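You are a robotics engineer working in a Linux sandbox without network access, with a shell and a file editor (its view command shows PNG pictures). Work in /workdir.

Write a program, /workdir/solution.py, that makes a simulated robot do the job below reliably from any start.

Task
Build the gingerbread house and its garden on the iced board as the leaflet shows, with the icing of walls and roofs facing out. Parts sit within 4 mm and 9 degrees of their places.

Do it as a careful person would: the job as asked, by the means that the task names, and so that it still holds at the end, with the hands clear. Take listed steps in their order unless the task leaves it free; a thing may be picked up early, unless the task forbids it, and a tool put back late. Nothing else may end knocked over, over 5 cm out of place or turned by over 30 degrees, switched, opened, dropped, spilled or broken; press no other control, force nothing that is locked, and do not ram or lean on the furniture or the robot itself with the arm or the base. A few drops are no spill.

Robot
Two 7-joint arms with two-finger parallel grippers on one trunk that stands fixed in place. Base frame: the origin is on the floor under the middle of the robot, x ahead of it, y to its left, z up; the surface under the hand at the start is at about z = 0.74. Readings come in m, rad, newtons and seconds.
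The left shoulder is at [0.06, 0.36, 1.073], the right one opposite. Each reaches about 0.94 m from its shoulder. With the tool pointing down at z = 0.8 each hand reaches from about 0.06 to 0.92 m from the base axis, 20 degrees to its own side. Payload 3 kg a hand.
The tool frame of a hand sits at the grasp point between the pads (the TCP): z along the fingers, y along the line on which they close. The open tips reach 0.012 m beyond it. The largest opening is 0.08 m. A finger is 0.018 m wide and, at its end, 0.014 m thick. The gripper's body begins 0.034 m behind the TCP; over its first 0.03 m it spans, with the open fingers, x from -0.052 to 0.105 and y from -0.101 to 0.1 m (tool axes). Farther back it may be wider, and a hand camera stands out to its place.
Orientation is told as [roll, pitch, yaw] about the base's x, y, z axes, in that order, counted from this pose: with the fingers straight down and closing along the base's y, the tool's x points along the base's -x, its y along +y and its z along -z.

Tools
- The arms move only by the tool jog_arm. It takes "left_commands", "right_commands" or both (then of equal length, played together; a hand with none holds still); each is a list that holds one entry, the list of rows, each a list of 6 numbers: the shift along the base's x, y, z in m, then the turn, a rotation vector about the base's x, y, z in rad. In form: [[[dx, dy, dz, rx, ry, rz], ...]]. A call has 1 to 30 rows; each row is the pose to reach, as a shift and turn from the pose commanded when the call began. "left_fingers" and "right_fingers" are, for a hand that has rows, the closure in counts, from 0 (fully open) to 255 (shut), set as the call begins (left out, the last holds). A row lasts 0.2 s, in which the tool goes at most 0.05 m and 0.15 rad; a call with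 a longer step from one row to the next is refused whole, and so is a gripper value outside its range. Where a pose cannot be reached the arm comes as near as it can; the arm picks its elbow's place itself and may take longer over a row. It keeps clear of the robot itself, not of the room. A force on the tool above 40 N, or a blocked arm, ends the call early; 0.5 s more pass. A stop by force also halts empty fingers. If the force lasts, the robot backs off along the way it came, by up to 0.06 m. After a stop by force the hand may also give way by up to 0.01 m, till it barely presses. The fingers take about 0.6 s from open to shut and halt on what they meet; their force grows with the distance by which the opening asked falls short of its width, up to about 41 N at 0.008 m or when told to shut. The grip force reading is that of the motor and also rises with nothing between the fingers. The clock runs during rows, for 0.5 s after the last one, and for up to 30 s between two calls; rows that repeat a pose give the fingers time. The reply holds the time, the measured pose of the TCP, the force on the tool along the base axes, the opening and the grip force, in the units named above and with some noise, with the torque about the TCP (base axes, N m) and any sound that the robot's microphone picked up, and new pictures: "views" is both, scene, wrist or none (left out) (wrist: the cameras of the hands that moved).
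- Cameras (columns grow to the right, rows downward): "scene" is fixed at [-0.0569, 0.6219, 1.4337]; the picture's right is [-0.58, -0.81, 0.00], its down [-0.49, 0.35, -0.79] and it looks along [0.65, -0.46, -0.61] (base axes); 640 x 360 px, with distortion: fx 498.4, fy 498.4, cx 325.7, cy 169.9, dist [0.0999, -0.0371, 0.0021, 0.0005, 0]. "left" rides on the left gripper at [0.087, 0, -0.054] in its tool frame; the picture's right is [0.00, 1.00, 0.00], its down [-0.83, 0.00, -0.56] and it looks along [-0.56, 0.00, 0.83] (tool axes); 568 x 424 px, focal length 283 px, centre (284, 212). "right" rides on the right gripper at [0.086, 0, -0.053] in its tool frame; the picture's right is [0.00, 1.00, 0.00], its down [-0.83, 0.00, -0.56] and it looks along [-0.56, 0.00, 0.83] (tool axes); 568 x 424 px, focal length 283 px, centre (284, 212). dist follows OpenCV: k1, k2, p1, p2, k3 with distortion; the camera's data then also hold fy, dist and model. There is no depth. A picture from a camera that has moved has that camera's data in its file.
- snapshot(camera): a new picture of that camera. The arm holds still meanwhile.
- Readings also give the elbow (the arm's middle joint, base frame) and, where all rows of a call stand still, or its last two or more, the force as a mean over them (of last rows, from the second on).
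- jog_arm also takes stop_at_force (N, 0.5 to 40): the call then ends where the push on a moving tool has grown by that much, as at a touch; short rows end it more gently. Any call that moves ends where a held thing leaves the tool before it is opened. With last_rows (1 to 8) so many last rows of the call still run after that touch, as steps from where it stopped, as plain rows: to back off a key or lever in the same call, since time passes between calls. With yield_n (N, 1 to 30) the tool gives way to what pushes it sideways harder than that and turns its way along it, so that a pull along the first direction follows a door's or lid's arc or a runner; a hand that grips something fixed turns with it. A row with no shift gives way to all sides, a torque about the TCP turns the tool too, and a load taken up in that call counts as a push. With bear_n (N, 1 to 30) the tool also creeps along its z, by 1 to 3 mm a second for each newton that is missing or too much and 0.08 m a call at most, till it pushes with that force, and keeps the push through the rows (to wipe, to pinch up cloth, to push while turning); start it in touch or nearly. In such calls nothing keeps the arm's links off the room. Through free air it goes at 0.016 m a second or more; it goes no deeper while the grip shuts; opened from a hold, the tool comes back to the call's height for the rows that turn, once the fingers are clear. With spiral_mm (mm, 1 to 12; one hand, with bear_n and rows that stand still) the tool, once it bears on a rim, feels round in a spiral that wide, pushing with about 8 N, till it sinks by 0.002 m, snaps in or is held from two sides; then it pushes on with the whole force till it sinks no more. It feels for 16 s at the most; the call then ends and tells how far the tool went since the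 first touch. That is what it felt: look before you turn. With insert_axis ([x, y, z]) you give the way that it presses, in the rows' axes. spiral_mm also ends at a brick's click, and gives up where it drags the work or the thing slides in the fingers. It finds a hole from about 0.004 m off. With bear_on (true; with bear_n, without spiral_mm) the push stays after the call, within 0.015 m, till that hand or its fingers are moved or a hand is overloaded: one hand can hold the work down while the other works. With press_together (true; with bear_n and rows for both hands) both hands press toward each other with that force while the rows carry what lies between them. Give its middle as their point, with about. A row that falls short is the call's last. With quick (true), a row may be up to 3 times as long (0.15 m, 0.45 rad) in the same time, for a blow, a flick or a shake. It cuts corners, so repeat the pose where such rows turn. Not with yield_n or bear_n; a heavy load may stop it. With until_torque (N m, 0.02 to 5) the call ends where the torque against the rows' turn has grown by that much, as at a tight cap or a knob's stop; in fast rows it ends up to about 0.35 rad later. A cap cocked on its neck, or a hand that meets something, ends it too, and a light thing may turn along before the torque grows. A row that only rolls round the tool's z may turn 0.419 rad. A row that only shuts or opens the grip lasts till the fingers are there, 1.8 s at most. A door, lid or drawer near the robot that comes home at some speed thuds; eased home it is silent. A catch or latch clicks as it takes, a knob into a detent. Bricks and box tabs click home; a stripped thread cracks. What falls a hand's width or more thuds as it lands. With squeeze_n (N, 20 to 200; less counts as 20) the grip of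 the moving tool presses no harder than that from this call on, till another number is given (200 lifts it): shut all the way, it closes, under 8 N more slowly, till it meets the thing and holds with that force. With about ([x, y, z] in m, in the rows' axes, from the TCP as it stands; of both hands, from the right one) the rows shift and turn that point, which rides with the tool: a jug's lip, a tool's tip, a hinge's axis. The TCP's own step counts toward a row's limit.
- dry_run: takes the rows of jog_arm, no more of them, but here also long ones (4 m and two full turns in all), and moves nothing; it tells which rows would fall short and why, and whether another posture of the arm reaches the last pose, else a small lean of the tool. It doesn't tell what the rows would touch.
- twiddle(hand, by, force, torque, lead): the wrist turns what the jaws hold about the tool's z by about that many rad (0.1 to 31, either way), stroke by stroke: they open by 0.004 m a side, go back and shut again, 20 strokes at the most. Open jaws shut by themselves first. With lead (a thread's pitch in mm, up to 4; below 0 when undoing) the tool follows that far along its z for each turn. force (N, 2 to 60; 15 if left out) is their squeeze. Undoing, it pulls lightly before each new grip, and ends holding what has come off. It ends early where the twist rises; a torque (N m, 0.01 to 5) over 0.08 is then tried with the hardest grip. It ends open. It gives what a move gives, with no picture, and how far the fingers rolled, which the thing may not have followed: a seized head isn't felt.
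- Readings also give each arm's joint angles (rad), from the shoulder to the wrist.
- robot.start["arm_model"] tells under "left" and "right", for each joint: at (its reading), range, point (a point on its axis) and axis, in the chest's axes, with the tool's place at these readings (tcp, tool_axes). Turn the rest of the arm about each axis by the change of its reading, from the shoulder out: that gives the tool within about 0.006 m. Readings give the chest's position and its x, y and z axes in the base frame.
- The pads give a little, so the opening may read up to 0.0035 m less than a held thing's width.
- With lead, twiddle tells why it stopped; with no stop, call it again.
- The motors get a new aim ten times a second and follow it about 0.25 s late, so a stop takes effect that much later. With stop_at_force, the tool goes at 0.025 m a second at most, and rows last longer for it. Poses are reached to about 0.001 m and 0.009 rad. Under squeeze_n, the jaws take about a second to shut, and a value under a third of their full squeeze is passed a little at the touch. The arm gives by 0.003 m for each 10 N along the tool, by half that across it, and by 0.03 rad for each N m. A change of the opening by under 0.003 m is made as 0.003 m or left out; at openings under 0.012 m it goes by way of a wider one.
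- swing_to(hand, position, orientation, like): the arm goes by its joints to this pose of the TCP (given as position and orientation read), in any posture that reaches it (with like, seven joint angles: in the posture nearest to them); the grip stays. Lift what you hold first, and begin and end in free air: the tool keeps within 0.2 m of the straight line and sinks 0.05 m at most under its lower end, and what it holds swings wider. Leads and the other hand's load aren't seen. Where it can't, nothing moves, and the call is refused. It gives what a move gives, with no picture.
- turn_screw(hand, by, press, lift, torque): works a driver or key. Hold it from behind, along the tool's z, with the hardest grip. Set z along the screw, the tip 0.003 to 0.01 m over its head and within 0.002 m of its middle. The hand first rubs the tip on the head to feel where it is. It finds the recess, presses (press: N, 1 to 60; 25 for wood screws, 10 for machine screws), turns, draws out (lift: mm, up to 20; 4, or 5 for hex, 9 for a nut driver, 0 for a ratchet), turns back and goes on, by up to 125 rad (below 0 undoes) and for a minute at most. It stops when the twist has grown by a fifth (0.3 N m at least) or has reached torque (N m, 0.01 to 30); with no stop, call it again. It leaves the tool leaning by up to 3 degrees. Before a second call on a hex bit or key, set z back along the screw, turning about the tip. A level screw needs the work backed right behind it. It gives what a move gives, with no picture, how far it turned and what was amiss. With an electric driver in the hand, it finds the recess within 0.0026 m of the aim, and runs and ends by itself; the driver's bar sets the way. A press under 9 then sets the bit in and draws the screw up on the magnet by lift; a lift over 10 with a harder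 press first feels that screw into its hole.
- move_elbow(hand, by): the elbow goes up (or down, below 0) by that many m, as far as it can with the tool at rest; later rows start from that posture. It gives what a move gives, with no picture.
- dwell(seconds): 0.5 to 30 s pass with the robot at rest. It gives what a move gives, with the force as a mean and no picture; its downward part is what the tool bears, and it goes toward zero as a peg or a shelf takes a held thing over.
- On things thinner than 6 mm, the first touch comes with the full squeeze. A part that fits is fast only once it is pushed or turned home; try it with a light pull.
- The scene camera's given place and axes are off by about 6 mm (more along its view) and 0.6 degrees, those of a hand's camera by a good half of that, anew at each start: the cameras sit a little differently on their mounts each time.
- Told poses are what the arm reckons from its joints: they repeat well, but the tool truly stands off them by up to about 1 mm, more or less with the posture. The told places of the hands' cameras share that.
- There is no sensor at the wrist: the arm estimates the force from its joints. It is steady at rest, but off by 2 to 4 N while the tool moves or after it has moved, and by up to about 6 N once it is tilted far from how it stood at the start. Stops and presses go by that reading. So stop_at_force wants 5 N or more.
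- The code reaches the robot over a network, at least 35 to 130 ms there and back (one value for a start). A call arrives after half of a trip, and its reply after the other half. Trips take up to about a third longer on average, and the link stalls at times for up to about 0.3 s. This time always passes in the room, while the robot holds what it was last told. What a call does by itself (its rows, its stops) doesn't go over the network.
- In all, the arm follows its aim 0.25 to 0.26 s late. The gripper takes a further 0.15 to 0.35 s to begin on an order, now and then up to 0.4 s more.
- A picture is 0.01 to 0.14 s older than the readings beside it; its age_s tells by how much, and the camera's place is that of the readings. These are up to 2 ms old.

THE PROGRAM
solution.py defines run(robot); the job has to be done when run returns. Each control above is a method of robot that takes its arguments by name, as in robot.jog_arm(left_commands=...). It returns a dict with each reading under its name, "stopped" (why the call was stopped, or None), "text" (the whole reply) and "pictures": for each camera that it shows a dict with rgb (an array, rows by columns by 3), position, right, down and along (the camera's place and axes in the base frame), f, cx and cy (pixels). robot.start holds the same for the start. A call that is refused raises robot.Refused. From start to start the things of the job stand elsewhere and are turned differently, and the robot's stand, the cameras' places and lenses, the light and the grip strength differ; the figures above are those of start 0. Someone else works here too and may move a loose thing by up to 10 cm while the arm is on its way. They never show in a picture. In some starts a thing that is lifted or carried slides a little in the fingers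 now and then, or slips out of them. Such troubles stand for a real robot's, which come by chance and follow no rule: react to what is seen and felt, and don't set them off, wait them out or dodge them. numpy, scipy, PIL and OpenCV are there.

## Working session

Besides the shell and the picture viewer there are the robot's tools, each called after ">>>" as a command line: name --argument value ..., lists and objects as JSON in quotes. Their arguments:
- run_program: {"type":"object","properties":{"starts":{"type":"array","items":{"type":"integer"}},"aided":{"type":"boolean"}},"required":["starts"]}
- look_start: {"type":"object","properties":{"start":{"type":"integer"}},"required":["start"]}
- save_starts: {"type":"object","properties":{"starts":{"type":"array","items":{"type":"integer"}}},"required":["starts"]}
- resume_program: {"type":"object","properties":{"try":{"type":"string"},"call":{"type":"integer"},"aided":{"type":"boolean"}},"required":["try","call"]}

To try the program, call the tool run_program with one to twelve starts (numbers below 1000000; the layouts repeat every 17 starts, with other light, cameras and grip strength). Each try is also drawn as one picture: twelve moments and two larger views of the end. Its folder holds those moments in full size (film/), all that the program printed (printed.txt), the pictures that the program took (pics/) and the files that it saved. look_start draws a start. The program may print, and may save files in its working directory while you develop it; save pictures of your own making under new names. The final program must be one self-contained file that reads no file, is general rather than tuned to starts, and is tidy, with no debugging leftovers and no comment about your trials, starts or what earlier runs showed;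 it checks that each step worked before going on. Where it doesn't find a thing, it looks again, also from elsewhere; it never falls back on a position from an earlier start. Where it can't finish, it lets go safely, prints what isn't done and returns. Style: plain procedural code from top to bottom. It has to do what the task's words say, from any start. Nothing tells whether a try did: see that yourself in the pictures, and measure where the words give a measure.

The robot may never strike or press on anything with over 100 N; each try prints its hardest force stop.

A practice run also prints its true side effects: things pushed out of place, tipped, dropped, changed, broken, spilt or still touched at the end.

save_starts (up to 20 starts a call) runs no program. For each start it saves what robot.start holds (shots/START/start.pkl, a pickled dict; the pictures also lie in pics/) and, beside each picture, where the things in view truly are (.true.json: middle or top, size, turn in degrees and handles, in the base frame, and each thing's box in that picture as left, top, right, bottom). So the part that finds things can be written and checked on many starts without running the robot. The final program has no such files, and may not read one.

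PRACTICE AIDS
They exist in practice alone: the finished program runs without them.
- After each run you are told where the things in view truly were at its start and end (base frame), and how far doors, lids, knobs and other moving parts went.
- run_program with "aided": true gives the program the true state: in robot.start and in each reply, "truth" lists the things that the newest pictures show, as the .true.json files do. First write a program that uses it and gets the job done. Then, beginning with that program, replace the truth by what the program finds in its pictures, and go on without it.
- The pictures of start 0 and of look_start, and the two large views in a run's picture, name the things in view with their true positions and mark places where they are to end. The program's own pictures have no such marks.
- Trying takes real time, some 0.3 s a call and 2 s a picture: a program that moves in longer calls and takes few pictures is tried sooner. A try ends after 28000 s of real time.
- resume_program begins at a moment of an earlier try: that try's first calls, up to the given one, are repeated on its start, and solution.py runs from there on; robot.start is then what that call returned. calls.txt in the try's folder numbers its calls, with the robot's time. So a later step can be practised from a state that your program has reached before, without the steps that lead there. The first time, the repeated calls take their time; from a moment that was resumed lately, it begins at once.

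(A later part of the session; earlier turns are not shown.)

```bash
cd /workdir && cat src/c_vision.py src/d_arm.py
```

```text
# ---------------------------------------------------------------------------------------------------
# Pictures
# ---------------------------------------------------------------------------------------------------

COLOURS = ["", "any", "white", "brown", "green", "red", "yellow"]


def project(view, points):
    local = carry(inverse(view["camera"]), points)
    return local[..., :2] / np.maximum(local[..., 2:], 5 * MM) * view["f"] + view["centre"]


def rays_through(view, pixels):
    flat = (np.asarray(pixels, float) - view["centre"]) / view["f"]
    return np.concatenate([flat, np.ones_like(flat[..., :1])], -1) @ view["camera"][:3, :3].T


def sample(image, pixels):
    """The image at these pixels, an array with two leading axes."""
    return cv2.remap(image, np.ascontiguousarray(pixels, np.float32), None, cv2.INTER_LINEAR,
                     borderMode=cv2.BORDER_REPLICATE)


def step_up(values, low, high):
    return np.clip((values - low) / (high - low), 0, 1)


def colour_maps(image):
    """For each colour of the kit, how much each pixel of a white-balanced picture looks like it (0 to 1)."""
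    smooth = cv2.GaussianBlur(image, (0, 0), 0.7)
    red, green, blue = [np.log(smooth[..., k] + 4) for k in range(3)]
    warm, yellow = red - green, green - blue
    maps = dict(
        white=step_up(-np.hypot(warm, yellow), -0.17, -0.09) * step_up(smooth[..., 1], 45, 75),
        brown=step_up(warm - 0.25 * yellow, 0.17, 0.27) * step_up(yellow - 0.5 * warm, -0.1, 0.0)
        * step_up(-yellow + 1.5 * warm, -0.35, -0.2),
        green=step_up(-warm + 0.3 * yellow, 0.28, 0.45),
        red=step_up(warm, 0.35, 0.55) * step_up(0.5 * warm - yellow, 0.0, 0.15),
        yellow=step_up(yellow - 1.5 * warm, 0.15, 0.35) * step_up(yellow, 0.45, 0.6) * step_up(warm, -0.1, 0.05))
    return {name: values.astype(np.float32) for name, values in maps.items()}


def make_view(picture, balance=(1, 1, 1), mount=np.eye(4)):
    """A picture with its camera. The mount is how the camera truly sits against its told place."""
    image = picture["rgb"]
    centre = np.array([picture["cx"], picture["cy"]])
    if "dist" in picture:
        lens = np.array([[picture["f"], 0, centre[0]], [0, picture["fy"], centre[1]], [0, 0, 1]])
        image = cv2.undistort(image, lens, np.array(picture["dist"], float))
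    image = image.astype(np.float32) * np.array(balance, np.float32)
    axes = Rotation.from_matrix(np.c_[picture["right"], picture["down"], picture["along"]]).as_matrix()
    told = frame(axes, picture["position"])
    return dict(picture=picture, image=image, maps=colour_maps(image), size=np.array(image.shape[1::-1]),
                told=told, camera=told @ mount, f=picture["f"], centre=centre)


def cut_at_lens(ring):
    """The piece of a polygon, given in a camera's frame, that lies ahead of the camera."""
    ahead = ring[:, 2] - 5 * MM
    kept = []
    for i in range(len(ring)):
        if ahead[i - 1] * ahead[i] < 0:
            kept.append(ring[i - 1] + (ring[i] - ring[i - 1]) * ahead[i - 1] / (ahead[i - 1] - ahead[i]))
        if ahead[i] >= 0:
            kept.append(ring[i])
    return np.array(kept).reshape(-1, 3)


def with_known(view, things):
    """The view with a drawing of what is known to be in it: for each pixel, the depth and the colour."""
    depth = np.full(view["size"][::-1], 9, np.float32)
    known = np.zeros(depth.shape, np.uint8)
    for faces, pose in things:
        to_camera = inverse(view["camera"]) @ pose
        eye = inverse(to_camera)[:3, 3]
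        for rings, normal, colour in faces:
            offset = normal @ (rings[0][0] - eye)
            if offset > -1e-5:
                continue
            rings = [carry(to_camera, ring) for ring in rings]
            rings = [ring if ring[:, 2].min() > 5 * MM else cut_at_lens(ring) for ring in rings]
            if not len(rings[0]):
                continue
            rings = [ring[:, :2] / ring[:, 2:] * view["f"] + view["centre"] for ring in rings if len(ring)]
            low = np.maximum(rings[0].min(0), 0).astype(int)
            high = np.minimum(rings[0].max(0) + 2, view["size"]).astype(int)
            if (high <= low).any():
                continue
            mask = np.zeros((high - low)[::-1], np.uint8)
            cv2.fillPoly(mask, [np.rint((ring - low) * 8).astype(np.int32) for ring in rings], 1, shift=3)
            facing = to_camera[:3, :3] @ normal / offset
            us, vs = [(np.arange(low[k], high[k]) - view["centre"][k]) / view["f"] for k in (0, 1)]
            here = 1 / np.maximum(facing[0] * us + facing[1] * vs[:, None] + facing[2], 0.1)
            patch = np.s_[low[1]:high[1], low[0]:high[0]]
            nearer = (mask > 0) & (here < depth[patch])
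            depth[patch][nearer], known[patch][nearer] = here[nearer], COLOURS.index(colour)
    return dict(view, depth=cv2.erode(depth, np.ones((3, 3), np.uint8)), known=known, gains={})


def pixel_index(view, points):
    """Row and column of each point's pixel, and whether it is in the picture with nothing known before it."""
    local = (points - view["camera"][:3, 3].astype(points.dtype)) @ view["camera"][:3, :3].astype(points.dtype)
    scale = view["f"] / np.maximum(local[..., 2], 5 * MM)
    columns, rows = [(local[..., k] * scale + float(view["centre"][k] + 0.5)).astype(np.int32) for k in (0, 1)]
    inside = (columns > 2) & (columns < view["size"][0] - 3) & (rows > 2) & (rows < view["size"][1] - 3)
    index = rows * inside, columns * inside
    return index, inside & (local[..., 2] > 0.02) & (local[..., 2] < view["depth"][index] + 4 * MM)


def explained(view, colour):
    """The pixels where a known thing accounts for this colour."""
    mask = np.isin(view["known"], [COLOURS.index(colour), COLOURS.index("any")])
    return cv2.dilate(mask.astype(np.uint8), np.ones((5, 5), np.uint8))


def visible_edges(shape, pose, view, creases=False):
    """The points of the shape's edges that stand out in the view, in the shape's frame."""
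    eye = view["camera"][:3, 3]
    edges = shape["edges"]
    to_eye = carry(inverse(pose), eye) - edges[:, :3]
    facing = [np.sum(unit(to_eye) * edges[:, k:k + 3], 1) for k in (6, 9)]
    outline = (facing[0] > 0) != (facing[1] > 0)
    sharp = (np.minimum(*facing) > 0.12) & (np.sum(edges[:, 6:9] * edges[:, 9:12], 1) < 0.75)
    points = carry(pose, edges[:, :3])
    wanted = edges[:, 2] > -1e-6 if shape is BOARD else outline | (sharp & creases)
    keep = np.flatnonzero(wanted & pixel_index(view, points)[1])
    edges, outline, points, colours = edges[keep], outline[keep], points[keep], shape["edge_colours"][keep]
    if shape is BOARD:
        return dict(rows=edges, outline=outline | True, colours=colours, telling=outline | True)
    outward = unit(np.cross(edges[:, 3:6], to_eye[keep]))
    outward *= np.sign(np.sum(outward * (edges[:, 6:9] + edges[:, 9:12]), 1) + 1e-9)[:, None]
    outward = outward @ pose[:3, :3].T
    beyond = points + 1.5 * outward * np.linalg.norm(to_eye[keep], axis=1, keepdims=True) / view["f"]
    clear = ~hides(shape, pose, eye, points + 0.3 * MM * outward * outline[:, None], 0.8 * MM)
    outline &= ~hides(shape, pose, eye, eye + 3 * (beyond - eye))
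    clear &= outline | creases
    behind = np.array(COLOURS)[view["known"][pixel_index(view, beyond)[0]]]
    return dict(rows=edges[clear], outline=outline[clear], colours=colours[clear],
                telling=(outline & (behind != colours))[clear])


def match_edges(edges, pose, view, reach):
    """Looks across each edge point for the edge in the picture, up to reach pixels away.

    Gives the points, how their pixel moves across the edge per metre, the pixels still to go, their
    weights in a fit, and how clearly each edge was seen."""
    rows = edges["rows"]
    points = carry(pose, rows[:, :3])
    if not len(rows):
        return points, points, *np.zeros((3, 0))
    pixels = project(view, points)
    along = project(view, carry(pose, rows[:, :3] + rows[:, 3:6] * rows[:, 12:])) - pixels
    length = np.linalg.norm(along, axis=1)
    along = unit(along)
    across = along[:, ::-1] * [1, -1]
    outward = project(view, carry(pose, rows[:, :3] + 0.2 * MM * (rows[:, 6:9] + rows[:, 9:12]))) - pixels
    across *= np.sign(np.sum(across * outward, 1) + 1e-9)[:, None]
    offsets = np.arange(-reach - 2, reach + 2.01, 0.5)
    line = pixels[:, None] + across[:, None] * offsets[:, None]
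    profile = sum(sample(view["image"], line + k * along[:, None]) for k in (-0.8, 0, 0.8)) / 3
    slope = np.linalg.norm(profile[:, 5:-3] - profile[:, 3:-5], axis=2)
    level = np.linalg.norm(profile[:, 4:-4], axis=2) + 40
    own = np.zeros(line.shape[:2], np.float32)
    for colour in set(edges["colours"]):
        own[edges["colours"] == colour] = sample(view["maps"][colour], line[edges["colours"] == colour])
    inside, outside = own[:, :-8], own[:, 8:]
    likely = np.where(edges["outline"][:, None], (0.05 + inside) * (1.15 - outside), 0.5 * inside * outside)
    peak = (slope[:, 1:-1] >= slope[:, :-2]) & (slope[:, 1:-1] > slope[:, 2:])
    score = (np.minimum(slope / level, 0.2) * likely * np.exp(-(offsets[4:-4] / reach) ** 2))[:, 1:-1] * peak
    best = score.argmax(1) + 1
    index = np.arange(len(rows))
    before, at, after = [slope[index, best + k] for k in (-1, 0, 1)]
    found = offsets[4:-4][best] + 0.25 * np.clip((before - after) / np.minimum(before - 2 * at + after, -1e-6), -1, 1)
    strength = step_up(at / level[index, best], 0.02, 0.08) * np.minimum(likely[index, best] * 1.5, 1)
    strength *= peak[index, best - 1]
    local = carry(inverse(view["camera"]), points)
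    gradient = np.c_[across, -np.sum(across * local[:, :2], 1) / local[:, 2]] * view["f"] / local[:, 2:]
    return points, gradient @ view["camera"][:3, :3].T, found, strength * np.minimum(length / 2, 1), strength


def motion_effect(points, gradient, about):
    """How the pixels move across their edges for a small shift and turn given in the frame about."""
    return np.c_[gradient @ about[:3, :3], np.cross(points - about[:3, 3], gradient) @ about[:3, :3]]


def robust_solve(effect, misses, weights, offset, spread, width):
    """The step that best removes the misses (pixels) while offset + step stays within its spread."""
    step = np.zeros(len(offset))
    for _ in range(4):
        trust = weights / (1 + ((misses - effect @ step) / width) ** 2) ** 2
        normal = effect.T @ (effect * trust[:, None]) + np.diag(spread ** -2.0)
        step = np.linalg.solve(normal, effect.T @ (trust * misses) - offset / spread ** 2)
    return step


def fit_pose(shape, pose, views, spread, reaches, about=None, creases=False, board=None):
    """Moves a shape till its edges lie on those in the views.

    The pose stays near its first value by spread: shifts and turns in the frame about, or the shape's middle.
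    With the board's pose, the cameras may shift a little too, so that the board's edges fit as well.
    Gives the pose, the share of its edges that was found, and the views with their cameras as fitted."""
    about = pose @ shift(*shape["middle"]) if about is None else about
    held, told = inverse(about) @ pose, views
    twists = np.zeros((1 + len(views), 6))
    spread = np.r_[spread, np.tile(np.repeat([0.3 * MM, 0.0005], 3), len(views)) * (1e-3 if board is None else 1)]
    rims = [visible_edges(BOARD, board, view["for_board"]) for view in views if board is not None]
    for count, reach in enumerate(reaches):
        if count % 2 == 0:
            edges = [visible_edges(shape, pose, view, creases) for view in views]
        pairs = [(k, seen, pose, reach) for k, seen in enumerate(edges)]
        pairs += [(k, seen, board, min(reach, 4)) for k, seen in enumerate(rims)]
        rows = []
        for k, seen, place, wide in pairs:
            points, gradient, *rest = match_edges(seen, place, views[k], wide)
            effect = np.zeros((len(points), len(twists), 6))
            effect[:, 1 + k] = -motion_effect(points, gradient, views[k]["camera"])
            if place is pose:
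                effect[:, 0] = motion_effect(points, gradient, shifted(about, about[:3, :3] @ twists[0, :3]))
            rows.append((effect.reshape(len(points), twists.size), *rest, seen["telling"] & (place is pose)))
        effect, misses, weights, strength, telling = [np.concatenate(column) for column in zip(*rows)]
        step = robust_solve(effect, misses, weights, twists.ravel(), spread, max(reach / 3, 0.7))
        twists += step.reshape(-1, 6)
        pose = about @ from_twist(twists[0]) @ held
        views = [dict(view, camera=view["camera"] @ from_twist(twist)) for view, twist in zip(told, twists[1:])]
    found = (strength > 0.35) & (np.abs(misses - effect @ step) < 1.2)
    return pose, (found & telling).sum() / (telling.sum() + 5), views


# ---------------------------------------------------------------------------------------------------
# The arms: their shape, their reach and their moves
# ---------------------------------------------------------------------------------------------------

FULL_OPENING = 80 * MM
SQUEEZE = 20                      # newtons; gingerbread cracks in a harder grip
TOUCH = 7                         # newtons at which a careful move stops
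FINGERS_DOWN = np.diag([-1.0, 1.0, -1.0])
PALM = np.array([[(-23, -105, -50), (23, 105, -32)], [(-35, -106, -105), (35, 106, -50)],
                 [(-55, -23, -94), (-30, 23, -42)], [(66, -24, -90), (115, 24, -40)],
                 [(30, -12, -115), (90, 12, -66)], [(-50, -50, -250), (50, 50, -105)]]) * MM
FINGER = np.array([[(-9, 0, -10), (9, 14.5, 10.5)], [(-10.5, 0, -22), (10.5, 21, -10)],
                   [(-10.5, 0, -36), (10.5, 27, -22)]]) * MM
LINK_RADIUS = 68 * MM
BOX_CORNERS = np.indices((2, 2, 2)).reshape(3, -1).T


class Dropped(Trouble):
    """The held part has left the fingers."""


def hand_boxes(opening):
    finger = FINGER + (0, opening / 2, 0)
    return np.concatenate([finger, np.sort(finger * (1, -1, 1), axis=1), PALM])


def box_points(boxes, spacing):
    grids = [np.stack(np.meshgrid(*[np.linspace(a, b, int((b - a) / spacing) + 2) for a, b in box.T]), -1)
             for box in boxes]
    return np.vstack([grid[np.isclose(grid[..., None, :], box).any((-1, -2))] for grid, box in zip(grids, boxes)])


def tool_pose(job, hand):
    rotation = Rotation.from_euler("xyz", job.reading[hand + "_orientation"]).as_matrix()
    return frame(rotation @ FINGERS_DOWN, job.reading[hand + "_position"])


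def joint_angles(job, hand):
    return np.array(job.reading[hand + "_joint angles"])


def forward(arm, joints):
    """For rows of joint angles: the tool's poses, and a point on each joint's axis with that axis."""
    moved = np.tile(np.eye(4), (len(joints), 1, 1))
    points, axes = np.zeros((2, len(joints), 7, 3))
    for k, (point, axis) in enumerate(zip(arm["points"], arm["axes"])):
        points[:, k] = moved[:, :3, :3] @ point + moved[:, :3, 3]
        axes[:, k] = moved[:, :3, :3] @ axis
        angle = (joints[:, k] - arm["at"][k])[:, None, None]
        cross = np.cross(np.eye(3), axis)
        step = np.tile(np.eye(4), (len(joints), 1, 1))
        step[:, :3, :3] += np.sin(angle) * cross + (1 - np.cos(angle)) * (cross @ cross)
        step[:, :3, 3] = point - step[:, :3, :3] @ point
        moved = moved @ step
    return moved @ arm["tool"], points, axes


def read_arm(start, hand):
    model = start["arm_model"][hand]
    chest = frame(np.array(start["chest axes"]).T, start["chest position"])
    limits = np.array(model["range"]) + (0.1, -0.1)
    limits[3, 0], limits[5, 0] = 0.66, 0.2     # short of the stretched elbow and the stretched wrist
    return dict(at=np.array(model["at"]), limits=limits, points=carry(chest, np.array(model["point"])),
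                axes=unit(np.array(model["axis"]) @ chest[:3, :3].T),
                tool=chest @ frame(Rotation.from_matrix(np.array(model["tool_axes"]).T).as_matrix(), model["tcp"]))


def solve_joints(arm, poses, joints=None):
    """Joint angles for each of the poses, and a cost of that posture: infinite where there is none."""
    low, high = arm["limits"].T
    if joints is None:
        wrist = poses[:, :3, 3] - 0.2 * poses[:, :3, 2] - arm["points"][0]
        swing = -np.arctan2(wrist[:, 1], wrist[:, 0])
        upright = poses[:, :3, :3] @ FINGERS_DOWN
        roll = np.arctan2(upright[:, 1, 0] - upright[:, 0, 1], upright[:, 0, 0] + upright[:, 1, 1]) + swing
        middle = (low[6] + high[6]) / 2
        joints = np.tile([0, 0.4, 0, 1.8, 0, 1.0, 0], (len(poses), 1))
        joints[:, 0], joints[:, 6] = swing, (roll - middle + np.pi) % (2 * np.pi) - np.pi + middle
    joints = np.clip(joints, low, high)
    ease = np.array([1, 1, 0.25, 1, 1, 1, 1])
    solved, active = np.zeros(len(poses), bool), np.arange(len(poses))
    for _ in range(30):
        tools, points, axes = forward(arm, joints[active])
        miss = np.c_[(poses[active, :3, 3] - tools[:, :3, 3]) * 3, rotation_vector(poses[active] @ inverse(tools))]
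        done = np.linalg.norm(miss, axis=1) < 0.003
        solved[active[done]] = True
        effect = np.concatenate([np.cross(axes, tools[:, None, :3, 3] - points) * 3, axes], 2)[~done]
        active, miss = active[~done], miss[~done]
        if not len(active):
            break
        weighted = effect * ease[:, None]
        step = (weighted @ np.linalg.solve(np.swapaxes(effect, 1, 2) @ weighted + 0.002 * np.eye(6),
                                           miss[..., None]))[..., 0]
        step /= np.maximum(np.abs(step).max(1, keepdims=True) / 0.4, 1)
        joints[active] = np.clip(joints[active] + step, low, high)
    room = np.minimum(joints - low, high - joints)
    cost = np.sum(np.maximum(1 - room / 0.4, 0) ** 2, 1) + 0.15 * (joints[:, 2] ** 2 + joints[:, 4] ** 2)
    return joints, np.where(solved, cost, np.inf)


def link_balls(arm, joints):
    """For rows of joint angles, the middles of balls that cover the forearm and the wrist."""
    _, points, _ = forward(arm, joints)
    forearm = [points[:, 3] + (points[:, 5] - points[:, 3]) * share for share in np.linspace(0, 1, 6)]
    return np.stack(forearm + [points[:, 6]], 1)


def surroundings(job, hand, without=(), other_arm=True):
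    """What this hand has to keep clear of: points with a margin each, and the big flat things."""
    things = [thing for thing in standing_things(job) if not any(thing is skipped for skipped in without)]
    groups = [(carry(thing["pose"], thing["shape"]["skin"]), thing.get("margin", 0)) for thing in things]
    if other_arm:
        other = OTHER[hand]
        groups += hand_points(tool_pose(job, other), job.reading[other + "_opening"])
        groups.append((link_balls(job.arms[other], joint_angles(job, other)[None])[0], LINK_RADIUS))
        if job.held[other] and not any(job.held[other] is skipped for skipped in without):
            groups.append((carry(job.held[other]["pose"], job.held[other]["shape"]["skin"]), 3 * MM))
    return gather(job.table, groups, [thing for thing in things if thing["shape"]["radius"] > 0.15])


def hand_points(pose, opening):
    boxes = hand_boxes(opening)
    return [(carry(pose, box_points(boxes[:6], 7 * MM)), 2 * MM), (carry(pose, box_points(boxes[6:], 18 * MM)), 12 * MM)]


def gather(table, groups, slabs=()):
    groups = [(np.zeros((1, 3)), 0)] + groups
    return SimpleNamespace(points=np.vstack([points for points, _ in groups]), table=table, slabs=slabs,
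                           margins=np.concatenate([np.full(len(points), margin) for points, margin in groups]))


def boxes_clearance(around, pose, boxes, horizon=25 * MM):
    """How far the boxes, given in the frame of the pose, stay from the surroundings, up to the horizon."""
    local = (around.points - pose[:3, 3]) @ pose[:3, :3]
    reach = (horizon + around.margins)[:, None]
    near = ((local > boxes[:, 0].min(0) - reach) & (local < boxes[:, 1].max(0) + reach)).all(1)
    corners = carry(pose, boxes[:, BOX_CORNERS, [0, 1, 2]].reshape(-1, 3))
    gaps = [horizon, corners[:, 2].min() - around.table]
    gaps += [box_distance(slab["shape"]["box"][None], carry(inverse(slab["pose"]), corners)).min()
             - slab.get("margin", 0) for slab in around.slabs]
    if near.any():
        gaps.append((box_distance(boxes, local[near]) - around.margins[near]).min())
    return min(gaps)


def links_clearance(around, balls):
    gaps = np.linalg.norm(around.points[::4, None] - balls[-3:], axis=2).min(1) - around.margins[::4]
    wide = around.margins >= LINK_RADIUS
    arms = np.linalg.norm(around.points[wide, None] - balls, axis=2).min(initial=1) - LINK_RADIUS
    return min(gaps.min(), arms, balls[:, 2].min() - around.table) - LINK_RADIUS


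def rows_to(job, hand, poses):
    """The poses as rows of a call: shifts and turns from the pose that the hand was last sent to."""
    rows = np.c_[poses[:, :3, 3] - job.aim[hand][:3, 3], rotation_vector(poses @ inverse(job.aim[hand]))]
    for last, row in zip(rows, rows[1:]):
        long_way = row[3:] - 2 * np.pi * unit(row[3:])
        if np.linalg.norm(long_way - last[3:]) < np.linalg.norm(row[3:] - last[3:]):
            row[3:] = long_way
    return rows


def blend(a, b, share):
    rotation = turn(*rotation_vector(b @ inverse(a)) * share) @ a
    return frame(rotation[:3, :3], a[:3, 3] + (b[:3, 3] - a[:3, 3]) * share)


def subdivide(start, poses, step, swing):
    """A path from the start through the poses, in steps no longer than step that turn no more than swing."""
    path = []
    for a, b in zip([start] + list(poses), poses):
        distance, angle = gap_between(a, b)
        count = int(max(distance / step, angle / swing)) + 1
        path += [blend(a, b, (k + 1) / count) for k in range(count)]


def jog(job, hand, poses, **options):
    """One call of jog_arm. Keeps track of where the hand was sent, and of what it holds."""
    reply = job.robot.jog_arm(**{hand + "_commands": [rows_to(job, hand, poses).tolist()]}, squeeze_n=SQUEEZE, **options)
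    job.reading = reply
    now = tool_pose(job, hand)
    lag = np.r_[poses[-1][:3, 3] - now[:3, 3], rotation_vector(poses[-1] @ inverse(now))]
    bounds = np.repeat([0.6 * MM, 0.006], 3)
    lag = np.zeros(6) if reply["stopped"] else np.clip(lag, -bounds, bounds)
    job.aim[hand] = frame((turn(*lag[3:]) @ now)[:3, :3], now[:3, 3] + lag[:3])
    part = job.held[hand]
    if part:
        part["pose"] = now @ job.in_hand[hand]
        if "left the tool" in str(reply["stopped"]) or reply[hand + "_opening"] < 2 * MM:
            job.held[hand] = None
            raise Dropped(f"the {part['kind']} slipped out of the {hand} hand")
    return reply["stopped"]


def follow(job, hand, poses, step=45 * MM, **options):
    """Moves the hand through the poses. Gives why it was stopped, if it was."""
    path = subdivide(job.aim[hand], poses, step, 0.11)
    while len(path):
        turned = np.linalg.norm(rows_to(job, hand, path[:30])[:, 3:], axis=1)
        count = np.argmax(turned > 2.2) if turned.max() > 2.2 else 30
        stopped = jog(job, hand, path[:count], **options)
        if stopped:
            return stopped
        if gap_between(job.aim[hand], path[:count][-1])[0] > 4 * MM or gap_between(job.aim[hand], path[:count][-1])[1] > 0.03:
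            return "out of reach"
        path = path[count:]
    return None


def set_opening(job, hand, opening):
    """Opens the fingers that far, or shuts them on what lies between them, and waits till they are there."""
    counts = int(round(255 * (1 - np.clip(opening / FULL_OPENING, 0, 1))))
    jog(job, hand, job.aim[hand][None], **{hand + "_fingers": counts})
    for _ in range(4):
        before = job.reading[hand + "_opening"]
        if opening and abs(before - opening) < 1.5 * MM:
            break
        jog(job, hand, job.aim[hand][None])
        if abs(job.reading[hand + "_opening"] - before) < 0.4 * MM:
            break
    return job.reading[hand + "_opening"]


def robot_agrees(job, hand, path):
    """Asks the robot whether it can take the hand along the path."""
    picks = np.unique(np.linspace(len(path) - 1, 0, 30).round().astype(int))
    try:
        reply = job.robot.dry_run(**{hand + "_commands": [rows_to(job, hand, path)[picks].tolist()]})
    except job.robot.Refused:
        return False
    return "fall short" not in reply["text"]


def path_is_clear(job, hand, path, seeds, around, opening):
    """Whether the hand, its arm and its load stay clear along the path, or at least get no closer than at its ends."""
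    joints, cost = solve_joints(job.arms[hand], path, seeds)
    if not np.isfinite(cost[2:]).all():
        return False
    balls, boxes, part = link_balls(job.arms[hand], joints), hand_boxes(opening), job.held[hand]
    tests = [lambda k: boxes_clearance(around, path[k], boxes), lambda k: links_clearance(around, balls[k])]
    if part:
        tests.append(lambda k: boxes_clearance(around, path[k] @ job.in_hand[hand], part["shape"]["box"][None]))
    along = np.r_[0, np.cumsum(np.linalg.norm(np.diff(path[:, :3, 3], axis=0), axis=1))]
    for test in tests:
        needed = np.minimum(np.minimum(test(0) + 0.1 * along, test(-1) + 0.1 * (along[-1] - along)) - 1 * MM, 18 * MM)
        if any(test(k) < needed[k] for k in np.argsort(np.abs(along - along[-1] / 2))):
            return False
    return True


def find_route(job, hand, goal, around, opening):
    """Stretches that take the hand to the goal: straight if that is free, else up, across and down."""
    arm, start = job.arms[hand], job.aim[hand]
    target, cost = solve_joints(arm, goal[None])
    if not np.isfinite(cost[0]):
        return None
    now = joint_angles(job, hand)
    count = int(max(np.abs(target - now).max() / 0.1, gap_between(start, goal)[0] / 0.02)) + 2
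    shares = np.linspace(0, 1, count + 1)[1:]
    joints = now + (target - now) * shares[:, None]
    turning = forward(arm, joints)[0]
    turning[-1] = goal
    lowest = min(start[2, 3], goal[2, 3])
    for height, draw in [(0, 0)] + [(lowest + rise, draw) for rise in (0.02, 0.04, 0.06, 0.09, 0.12, 0.16, 0.2, 0.26)
                                    for draw in (0, 0.3)]:
        ends = []
        for pose in (start, goal):
            rise = max(height - pose[2, 3], 0)
            ends.append(shifted(pose, rise * (UP + draw * unit(arm["points"][0] - pose[:3, 3]))))
        across = turning.copy()
        across[:, :3, 3] = ends[0][:3, 3] + (ends[1][:3, 3] - ends[0][:3, 3]) * shares[:, None]
        across[:, :3, 3] += np.outer(np.sin(np.pi * shares), unit(arm["points"][0] - across[count // 2, :3, 3])) * draw / 5
        up, down = subdivide(start, [ends[0]], 15 * MM, 1), subdivide(ends[1], [goal], 15 * MM, 1)
        path = np.concatenate([start[None], up, across, down])
        seeds = np.concatenate([np.tile(now, (len(up) + 1, 1)), joints, np.tile(target, (len(down), 1))])
        if path_is_clear(job, hand, path, seeds, around, opening) and robot_agrees(job, hand, path):
            thinned = across[np.unique(np.linspace(count - 1, 0, max(count // 2, 1)).round().astype(int))]
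            return [[ends[0]]] * (len(up) > 1) + [list(thinned)] + [[goal]] * (len(down) > 1)
    return None


def try_travel(job, hand, goal, opening=None):
    """Takes the hand to the goal by a clear route, if there is one. Empty fingers go to the opening on the way."""
    now = job.reading[hand + "_opening"]
    route = find_route(job, hand, goal, surroundings(job, hand), max(now, opening or 0))
    if route is None:
        return False
    options = {} if opening is None else {hand + "_fingers": int(round(255 * (1 - opening / FULL_OPENING)))}
    for stretch in route:
        stopped = follow(job, hand, stretch, **options)
        if stopped:
            raise Trouble(f"the {hand} hand was stopped on its way: {stopped}")
    return True


def park(job, hand):
    """Takes the hand to its own side, well above the table."""
    shoulder = job.arms[hand]["points"][0]
    for ahead, out, height in ((0.42, 0.04, 0.3), (0.36, 0.14, 0.34), (0.5, 0.1, 0.38)):
        goal = frame(FINGERS_DOWN, (shoulder[0] + ahead, shoulder[1] + SIDE[hand] * out, job.table + height))
        if gap_between(job.aim[hand], goal)[0] < 5 * MM or try_travel(job, hand, goal):
            return True
    return False


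def travel(job, hand, goal, opening=None):
    """Takes the hand to the goal. The other hand makes way if it has to."""
    if try_travel(job, hand, goal, opening):
        return
    if not job.held[OTHER[hand]] and park(job, OTHER[hand]) and try_travel(job, hand, goal, opening):
        return
    if not (park(job, hand) and try_travel(job, hand, goal, opening)):
        raise Trouble(f"the {hand} hand finds no way")
```

```bash
cd /workdir && cat src/e_board.py src/f_search.py
```

```text
# ---------------------------------------------------------------------------------------------------
# Looking: where to hold a camera, where the board is, and how the cameras sit on the hands
# ---------------------------------------------------------------------------------------------------

def standing_things(job):
    loose = [part for part in job.parts if part["pose"] is not None and not any(part is p for p in job.held.values())]
    return job.fixtures + loose


def hand_faces(job, hand):
    boxes = hand_boxes(job.reading[hand + "_opening"]) + np.array([[-1], [1]]) * (1.5 * MM, 0, 1.5 * MM)
    return [face for box in boxes for face in box_faces(box)], tool_pose(job, hand)


def take_view(job, hand):
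    """A new picture from the hand's camera, once the arm is at rest."""
    jog(job, hand, job.aim[hand][None], views="wrist")
    view = make_view(job.reading["pictures"][hand], job.balance[hand], job.mount[hand])
    return dict(view, hand=hand, hands=[hand_faces(job, each) for each in HANDS])


def in_scene(job, view, without=()):
    """The view with the hands and all known things drawn in, but for those left out."""
    things = standing_things(job) + [part for part in job.held.values() if part]
    return with_known(view, view["hands"] + [(thing["shape"]["faces"], thing["pose"]) for thing in things
                                             if not any(thing is skipped for skipped in without)])


def cameras_around(target, distances):
    """Camera poses that look at the target, with the heading, dip, roll and distance of each."""
    grid = np.meshgrid(np.arange(-180, 180, 15) * DEG, np.array([20, 30, 42, 55, 70, 85]) * DEG,
                       np.array([0, -40, 40, -90, 90, 180]) * DEG, distances)
    heading, dip, roll, distance = [values.ravel() for values in grid]
    cameras = np.tile(np.eye(4), (len(roll), 1, 1))
    cameras[:, :3, :3] = Rotation.from_euler("ZYZ", np.c_[heading, dip + 90 * DEG, roll + 90 * DEG]).as_matrix()
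    cameras[:, :3, 3] = target - cameras[:, :3, 2] * distance[:, None]
    return SimpleNamespace(poses=cameras, along=cameras[:, :3, 2], heading=heading, dip=dip, roll=roll, distance=distance)


def hidden_share(job, camera, points, things):
    view = dict(camera=camera, f=200.0, centre=np.array([80.0, 80.0]), size=np.array([160, 160]))
    return 1 - pixel_index(with_known(view, things), points)[1].mean()


def aim_camera(job, hand, cameras, cost, points=None, blockers=(), keep_off=()):
    """Takes the hand to the least costly of the camera poses that it can reach, and that shows the points."""
    tools = cameras.poses @ inverse(job.lens[hand] @ job.mount[hand])
    joints, strain = solve_joints(job.arms[hand], tools)
    effort = np.abs(joints - joint_angles(job, hand)).max(1)
    cost = cost + 0.5 * strain + 0.12 * effort + 0.6 * np.maximum(tools[:, 2, 2] + 0.75, 0)
    around, boxes = surroundings(job, hand), hand_boxes(FULL_OPENING)
    balls = link_balls(job.arms[hand], joints)
    choices = []
    for k in np.argsort(cost)[:np.isfinite(cost).sum()]:
        if len(choices) >= 40 or (len(choices) >= 4 and cost[k] > min(choices)[0]):
            break
        if all(min(boxes_clearance(zone, tools[k], boxes), links_clearance(zone, balls[k])) > 20 * MM
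               for zone in (around, *keep_off)):
            hidden = 0 if points is None else hidden_share(job, cameras.poses[k], points, blockers)
            choices.append((cost[k] + 3 * hidden, k))
    return any(try_travel(job, hand, tools[k], FULL_OPENING) for _, k in sorted(choices)[:8])


def look_at(job, hand, target, heading, dip, distance):
    """A view of the target from about that direction and distance, or None if the hand can get nowhere near."""
    cameras = cameras_around(target, distance * np.array([0.85, 1, 1.2, 1.45]))
    along = np.array([np.cos(heading) * np.cos(dip), np.sin(heading) * np.cos(dip), -np.sin(dip)])
    cost = 3 * np.linalg.norm(cameras.along - along, axis=1) + 2 * np.abs(np.log(cameras.distance / distance))
    return take_view(job, hand) if aim_camera(job, hand, cameras, cost) else None


def spot_board(views, height):
    """The board's rough pose, from the dark lines of its slots and rim, and how well they match (0 to 1)."""
    def dark_lines(gray):
        lines = cv2.morphologyEx(gray, cv2.MORPH_CLOSE, np.ones((7, 7), np.uint8)) - gray
        return cv2.GaussianBlur(np.minimum(lines, 0.6), (0, 0), 1.5), cv2.GaussianBlur(gray, (0, 0), 1.5)

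    cell = 2.5 * MM
    ground = np.stack(np.meshgrid(np.arange(0.15, 1.15, cell), np.arange(-0.7, 0.7, cell), height), -1)[:, :, 0]
    maps = []
    for view in views:
        gray = np.log(cv2.GaussianBlur(view["image"].min(2), (0, 0), 0.6) + 20)
        maps.append(dark_lines(sample(gray, project(view, ground))))
    patch = np.stack(np.meshgrid(np.arange(-60, 61) * cell, np.arange(-70, 71) * cell, 0), -1)[:, :, 0]
    best = (-1, None)
    for yaw in np.arange(-180, 180, 6) * DEG:
        local = carry(turn(z=-yaw), patch)
        icing = distance_from(BOARD, np.eye(4), local - (0, 0, 2 * MM)) < 0
        rim = (np.abs(local[..., :2]) < BOARD["box"][1, :2] + 2 * MM).all(-1)
        model = dark_lines(np.where(icing, 1.2, np.where(rim, 0, 0.7)).astype(np.float32))
        scores = [sum(cv2.matchTemplate(seen, part, cv2.TM_CCOEFF_NORMED) for seen, part in zip(both, model)) / 2
                  for both in maps]
        score = np.sum([cv2.dilate(np.clip(each, 0, 1), np.ones((5, 5), np.uint8)) ** 3 for each in scores], 0)
        row, column = np.unravel_index(cv2.GaussianBlur(score, (0, 0), 1.5).argmax(), score.shape)
        if score[row, column] > best[0]:
            best = (score[row, column], shift(*ground[row + 70, column + 60]) @ turn(z=yaw))
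    return best[1], min(best[0] ** (1 / 3), 1)


def white_balance(views, board):
    """Gains for red, green and blue that make the board's icing white."""
    icing = carry(board, BOARD["surface"][BOARD["surface"][:, 2] > -1e-6, :3])
    colours = []
    for view in views:
        index, seen = pixel_index(with_known(view, view["hands"]), icing)
        colours.append(view["picture"]["rgb"][index][seen])
    colours = np.vstack(colours).astype(float) + 1
    colours = colours[(colours.max(1) < 250) & (colours[:, 1] >= np.percentile(colours[:, 1], 25))]
    return np.median(colours[:, 1:2] / colours, 0) if len(colours) else np.ones(3)


def calibrate(job, views, board):
    """Fits the board's pose and both cameras' mounts to the views. Gives the pose and the share of edges found."""
    mounts = {hand: np.eye(4) for hand in HANDS}
    sags = [np.eye(4) for _ in views]
    views = [with_known(view, view["hands"]) for view in views]
    spread = np.concatenate([np.repeat(pair, 3) for pair in
                             [(0.05, 0.05)] + [(6 * MM, 0.01)] * 2 + [(0.5 * MM, 0.001)] * len(views)])
    spread[3:5] = 0.001
    for reach in (16, 16, 12, 12, 8, 5, 3, 2.5, 2.5, 2.5):
        rows = []
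        for k, view in enumerate(views):
            view["camera"] = view["told"] @ sags[k] @ mounts[view["hand"]]
            points, gradient, misses, weights, _ = match_edges(visible_edges(BOARD, board, view), board, view, reach)
            effect = np.zeros((len(points), 3 + len(views), 6))
            effect[:, 0] = motion_effect(points, gradient, board)
            effect[:, 1 + HANDS.index(view["hand"])] = effect[:, 3 + k] = -motion_effect(points, gradient, view["camera"])
            rows.append((effect.reshape(len(points), len(spread)), misses, weights))
        effect, misses, weights = [np.concatenate(column) for column in zip(*rows)]
        offset = np.concatenate([to_twist(pose) for pose in [np.eye(4), *mounts.values(), *sags]])
        offset[3:5] = board[2, 1], -board[2, 0]
        steps = [from_twist(step) for step in robust_solve(effect, misses, weights, offset, spread, reach / 4).reshape(-1, 6)]
        board = board @ steps[0]
        mounts = {hand: mounts[hand] @ step for hand, step in zip(HANDS, steps[1:])}
        sags = [sag @ step for sag, step in zip(sags, steps[3:])]
    share = np.mean((weights > 0.2) & (np.abs(misses) < 1)) if len(misses) else 0
    if share > 0.5:
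        job.mount = mounts
    return board, share


def find_board(job):
    """Finds the board and calibrates the hand cameras on it. Meanwhile the hands keep well above the table."""
    views = [make_view(picture) for picture in job.robot.start["pictures"].values()]
    table = job.table
    job.table = table + UNSEEN_HEIGHT
    for attempt in range(4):
        board, likeness = spot_board(views, table + BOARD_HEIGHT)
        if likeness > 0.45 or attempt:
            job.fixtures = [dict(shape=LEAFLET, pose=board @ LEAFLET_BOUND, margin=10 * MM)]
            close = []
            for hand in HANDS:
                for ahead, heading, dip, distance in ((0, 0, 55, 0.33), (0, -50, 45, 0.3), (-0.03, -90, 62, 0.28),
                                                      (-0.03, 0, 85, 0.27), (-0.02, 35, 50, 0.27)):
                    target = board[:3, 3] + (ahead, 0, 0)
                    close.append(look_at(job, hand, target, SIDE[hand] * heading * DEG, dip * DEG, distance))
                park(job, hand)
            close = [view for view in close if view]
            if len(close) > 5:
                board = spot_board(close, table + BOARD_HEIGHT)[0]
                job.balance = {hand: white_balance([v for v in close if v["hand"] == hand], board) for hand in HANDS}
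                close = [dict(view, **make_view(view["picture"], job.balance[view["hand"]])) for view in close]
                board, share = calibrate(job, close, board)
                if share > 0.5:
                    job.board = dict(shape=BOARD, pose=board)
                    job.fixtures.append(job.board)
                    job.table = board[2, 3] - BOARD_HEIGHT
                    return [dict(view, camera=view["told"] @ job.mount[view["hand"]]) for view in close]
        wide = [look_at(job, hand, np.array([0.6, SIDE[hand] * (0.15 + 0.1 * attempt), table]), 0, 60 * DEG, 0.45)
                for hand in HANDS]
        views = [view for view in wide if view] or views
    raise Trouble("the board was not found")


# ---------------------------------------------------------------------------------------------------
# Finding the leaflet and the parts
# ---------------------------------------------------------------------------------------------------

FLIPS = [turn(x=np.pi), turn(y=np.pi), turn(y=np.pi / 2)]
RESTS = np.array([np.eye(4), turn(x=90 * DEG), turn(x=-90 * DEG), turn(y=90 * DEG), turn(y=-90 * DEG), turn(x=np.pi)])
RACK_FLOOR = 4 * MM
SURE, LIKELY = 0.55, 0.38         # shares of a part's edges that have to be seen


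def find_leaflet(job, views):
    """The leaflet's pose, from the step between paper and table along its lower edge and sides."""
    rim = [((x, 0, 0), (0, 0, 1)) for x in np.linspace(-200, 200, 14)]
    rim += [((side * 210, 0, z), (-side, 0, 0)) for side in (1, -1) for z in (15, 35, 55)]
    points, inward = np.array(rim).transpose(1, 0, 2)
    views = [in_scene(job, view, [job.leaflet]) for view in views]
    middle, span = np.array([0.22, 0, 0]), np.array([0.12, 0.16, 40 * DEG])
    for count, step in ((12000, 9), (3000, 4), (2000, 2)):
        tries = middle + span * job.random.uniform(-1, 1, (count, 3))
        poses = np.tile(np.eye(4), (count, 1, 1))
        poses[:, :3, :3] = Rotation.from_euler("z", tries[:, 2:]).as_matrix()
        poses[:, :3, 3] = np.c_[tries[:, :2], np.full(count, -BOARD_HEIGHT)]
        poses = job.board["pose"] @ poses @ LEAFLET_LEAN
        score = np.zeros(count)
        for view in views:
            (inner, seen), (outer, also) = [pixel_index(view, placed_points(poses, (points + s * step * inward) * MM))
                                            for s in (1, -1)]
            score += np.sum((view["maps"]["white"][inner] - view["maps"]["white"][outer]) * seen * also, 1)
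        middle, span = tries[score.argmax()], np.array([0.1, 0.3, 0.25]) * span
    return poses[score.argmax()], score.max() / len(rim)


def placed_points(poses, points):
    return points.astype(np.float32) @ np.swapaxes(poses[:, :3, :3], 1, 2).astype(np.float32) \
        + poses[:, None, :3, 3].astype(np.float32)


def gain_map(view, colour):
    """For each pixel: 1 where it has the colour and nothing known accounts for that, -1 where it has not."""
    if colour not in view["gains"]:
        seen = cv2.morphologyEx(view["maps"][colour], cv2.MORPH_CLOSE, np.ones((5, 5), np.uint8))
        view["gains"][colour] = np.where(explained(view, colour), 0.2 * seen, seen) - (1 - seen)
    return view["gains"][colour]


def surface_sample(shape, count):
    area = np.cumsum(shape["surface"][:, 6])
    picks = np.searchsorted(area, (np.arange(count) * 0.618034 % 1) * area[-1])
    return shape["surface"][picks], shape["surface_colours"][picks]


def colour_score(shape, poses, views, count):
    """For each pose: how much of the shape lies on its own colours, and how much of it is in sight at all."""
    surface, colours = surface_sample(shape, count)
    points = placed_points(poses, surface[:, :3])
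    score, seen = np.zeros((2, len(poses)))
    for view in views:
        to_eye = np.einsum("nji,nj->ni", poses[:, :3, :3], view["camera"][:3, 3] - poses[:, :3, 3]) - shape["middle"]
        index, visible = pixel_index(view, points)
        weight = np.maximum(unit(to_eye) @ surface[:, 3:6].T, 0) * visible
        for colour in set(colours):
            own = colours == colour
            score += np.sum(weight[:, own] * gain_map(view, colour)[index[0][:, own], index[1][:, own]], 1)
        seen += weight.sum(1)
    return score / count, seen / count


def best_views(views, point, count):
    """Those of the views that show the point from nearest."""
    cloud = point + 0.02 * np.vstack([np.eye(3), -np.eye(3)[:2], np.zeros((1, 3))])
    worth = [pixel_index(view, cloud)[1].mean() / np.linalg.norm(view["camera"][:3, 3] - point) for view in views]
    return [views[k] for k in np.argsort(worth)[::-1][:count] if worth[k] > 0] or views[:1]


def floor_height(job, points):
    local = carry(inverse(job.board["pose"]), points)
    return job.table + BOARD_HEIGHT * (np.abs(local[..., :2]) < BOARD["box"][1, :2]).all(-1)


def colour_cloud(job, colour, views, middle, span):
    """Points in a box on the table that have the colour in the views, with nothing known to account for it."""
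    points = job.random.uniform(-1, 1, (int(5e5 * span[0] * span[1] * 4) + 30000, 3))
    points = np.c_[middle[:2] + points[:, :2] * span[:2], job.table + 3 * MM + points[:, 2] ** 2 * span[2]]
    score, seen = np.zeros((2, len(points)))
    for view in views:
        index, visible = pixel_index(view, points.astype(np.float32))
        score += gain_map(view, colour)[index] * visible
        seen += visible
    return points[(score > 0.3 * seen) & (score > 1.1)]


def lowest_corner(shape, poses):
    return (poses[:, 2, :3] @ shape["corners"].T).min(1) + poses[:, 2, 3]


def scatter(job, shape, cloud, count):
    """Random poses with their middles in the cloud. Most of them rest on a side, the others lean."""
    random = job.random
    poses = RESTS[random.choice(6, count, p=[0.4, 0.22, 0.22, 0.05, 0.05, 0.06])]
    leaning = random.random(count) < 0.3
    lean = Rotation.from_rotvec(random.normal(0, 0.5, (count, 3)) * leaning[:, None])
    poses[:, :3, :3] = (Rotation.from_euler("z", random.uniform(0, 2 * np.pi, (count, 1))) * lean).as_matrix() @ poses[:, :3, :3]
    middles = cloud[random.integers(len(cloud), size=count)]
    poses[:, :3, 3] = middles - poses[:, :3, :3] @ shape["middle"]
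    above = lowest_corner(shape, poses) - floor_height(job, middles)
    poses[:, 2, 3] -= np.where(random.random(count) < 0.75, above, np.minimum(above, 0))
    return poses


def climb(job, shape, poses, views):
    """Lets each of the poses drift to a better colour score nearby."""
    random, count, brood = job.random, len(poses), 12
    for scale in np.geomspace(1, 0.15, 14):
        steps = random.normal(0, scale, (count, brood, 6)) * np.repeat([7 * MM, 0.2], 3)
        steps[:, ::2, 2:5] = 0
        steps[:, 0] = 0
        tries = np.repeat(poses, brood, 0) @ shift(*shape["middle"])
        tries[:, :3, :3] = Rotation.from_rotvec(steps[..., 3:].reshape(-1, 3)).as_matrix() @ tries[:, :3, :3]
        tries = shifted(tries, steps[..., :3].reshape(-1, 3)) @ shift(*-shape["middle"])
        tries[:, 2, 3] += np.maximum(job.table - lowest_corner(shape, tries), 0)
        scores = colour_score(shape, tries, views, 90)[0].reshape(count, brood)
        poses = tries[np.arange(count) * brood + scores.argmax(1)]
    return poses, scores.max(1)


def distinct(shape, poses, scores, count, apart):
    """The best of the poses that put the shape's box in different places."""
    marks = placed_points(poses, np.array([shape["middle"], *[shape["middle"] + axis for axis in np.diag(shape["box"][1] - shape["middle"])]]))
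    marks[:, 1:] = np.abs(marks[:, 1:] - marks[:, :1])
    order, kept = np.argsort(-scores)[:40 * count], []
    while len(order) and len(kept) < count:
        kept.append(order[0])
        order = order[np.abs(marks[order] - marks[order[0]]).max((1, 2)) > apart]
    return poses[kept]


def judged_fit(shape, pose, views, spread, reaches, **options):
    """A fit, with how sure it is by edges and colours, and its merit against other fits in the same views."""
    pose, share, views = fit_pose(shape, pose, views, spread, reaches, **options)
    score, seen = colour_score(shape, pose[None], views, 600)
    sureness = share * step_up(score[0] / (seen[0] + 0.01), -0.4, 0.3)
    return SimpleNamespace(pose=pose, sureness=sureness, views=views, seen=seen[0],
                           merit=sureness * max(score[0], 0.01) * shape["surface"][:, 6].sum())


def refit(job, shape, pose, views):
    """Fits a resting part from a rough pose."""
    fit = judged_fit(shape, pose, views, np.repeat([6 * MM, 0.12], 3), (7, 7, 5, 4, 3, 2, 2, 2))
    sunk = step_up(job.table - lowest_corner(shape, fit.pose[None])[0], 2 * MM, 10 * MM)
    fit.sureness, fit.merit = fit.sureness * (1 - sunk), fit.merit * (1 - sunk)
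    return fit


def icing_forward(shape, pose, views):
    """Evidence that a plate's icing lies on its -y face (above 0) or on its other face (below 0)."""
    solid = shape["solids"][0]
    grid = np.stack(np.meshgrid(*[np.arange(solid["low"][k], solid["high"][k], 1.3 * MM) for k in range(3)]), -1)[0]
    grid = grid[outline_distance(solid, grid) < -2.5 * MM]
    evidence = 0
    for view in views:
        to_eye = unit(carry(inverse(pose), view["camera"][:3, 3]) - shape["middle"])
        index, visible = pixel_index(view, carry(pose, grid * (1, -np.sign(to_eye[1]), 1)))
        if visible.sum() > 50 and abs(to_eye[1]) > 0.3:
            blue = view["image"][index][visible, 2] + 8
            iced = np.mean(blue > 1.8 * np.median(blue))
            evidence -= to_eye[1] * visible.mean() * np.clip(iced / 0.03 - 1, -1, 1)
    return evidence


def search(job, shape, views, middle, span):
    """The best fit of the shape in a box on the table, or None if its colour is not there."""
    cloud = colour_cloud(job, shape["colour"], views, middle, span)
    if len(cloud) < 2:
        return None
    poses = scatter(job, shape, cloud, int(np.clip(12 * len(cloud), 3000, 16000)))
    poses = distinct(shape, poses, colour_score(shape, poses, views, 36)[0], 50, 12 * MM)
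    poses = distinct(shape, *climb(job, shape, poses, views), 6, 8 * MM)
    fits = [refit(job, shape, pose, best_views(views, carry(pose, shape["middle"]), 6)) for pose in poses]
    best = max(fits, key=lambda fit: fit.sureness * fit.merit)
    centre = shift(*shape["middle"])
    flipped = climb(job, shape, np.array([best.pose @ centre @ flip @ inverse(centre) for flip in FLIPS]), best.views)[0]
    return max([best] + [refit(job, shape, pose, best.views) for pose in (best.pose, *flipped)], key=lambda fit: fit.merit)


def likeliest_part(job, part, fit):
    """Among the missing parts that look alike, the one that fits best where this one was found, with its fit."""
    best = part, fit
    for rival in job.parts:
        shape = rival["shape"]
        if (rival["pose"] is None and shape is not part["shape"] and shape["colour"] == part["shape"]["colour"]
                and 0.7 < shape["radius"] / part["shape"]["radius"] < 1.45):
            starts = np.array([fit.pose, fit.pose @ shift(*part["shape"]["middle"] - shape["middle"])])
            for start in (fit.pose, *climb(job, shape, starts, fit.views)[0]):
                other = refit(job, shape, start, fit.views)
                if other.merit > best[1].merit:
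                    best = rival, other
    return best


def search_missing(job, views, middle, span, needed):
    """Looks for the parts without a pose, the large ones first. Gives the places of finds that were not sure enough."""
    hints = []
    for part in sorted(job.parts, key=lambda each: -each["shape"]["surface"][:, 6].sum()):
        while part["pose"] is None:
            seen = [in_scene(job, view) for view in views]
            fit = search(job, part["shape"], seen, middle, span)
            if fit is None or fit.sureness < needed:
                hints += [carry(fit.pose, part["shape"]["middle"])] if fit and fit.sureness > 0.1 else []
                break
            found, fit = likeliest_part(job, part, fit)
            turned = found["shape"]["plate"] and icing_forward(found["shape"], fit.pose, seen) < 0
            found["pose"] = fit.pose @ turn(z=np.pi * turned)
    return hints


def racks_under(job, parts):
    """The racks: one runs under each row of upright plates that stand a little above the table."""
    racked = [part for part in parts if part["pose"] is not None and part["shape"]["plate"]
              and part["pose"][2, 2] > 0.95 and 1.5 * MM < part["pose"][2, 3] - job.table < 8 * MM]
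    racks = []
    for part in sorted(racked, key=lambda each: -each["shape"]["box"][1, 0]):
        pose = shift(*part["pose"][:2, 3], job.table) @ turn(z=np.arctan2(part["pose"][1, 0], part["pose"][0, 0]))
        row = [other for other in racked if (np.abs(carry(inverse(pose), other["pose"][:3, 3])[:2]) < (0.17, 0.01)).all()]
        if any(other is part for other in row):
            ends = np.concatenate([carry(inverse(pose) @ other["pose"], other["shape"]["corners"])[:, 0] for other in row])
            x0, x1 = ends.min() / MM - 6, ends.max() / MM + 6
            rails = [block(x0, x1, -10, -4, 0, 12, "brown"), block(x0, x1, 4, 10, 0, 12, "brown")]
            racks.append(dict(shape=make_shape(rails + [block(x0, x1, -4, 4, 0, 4, "brown")], 2 * MM), pose=pose))
            racked = [other for other in racked if not any(other is member for member in row)]
    return racks
```

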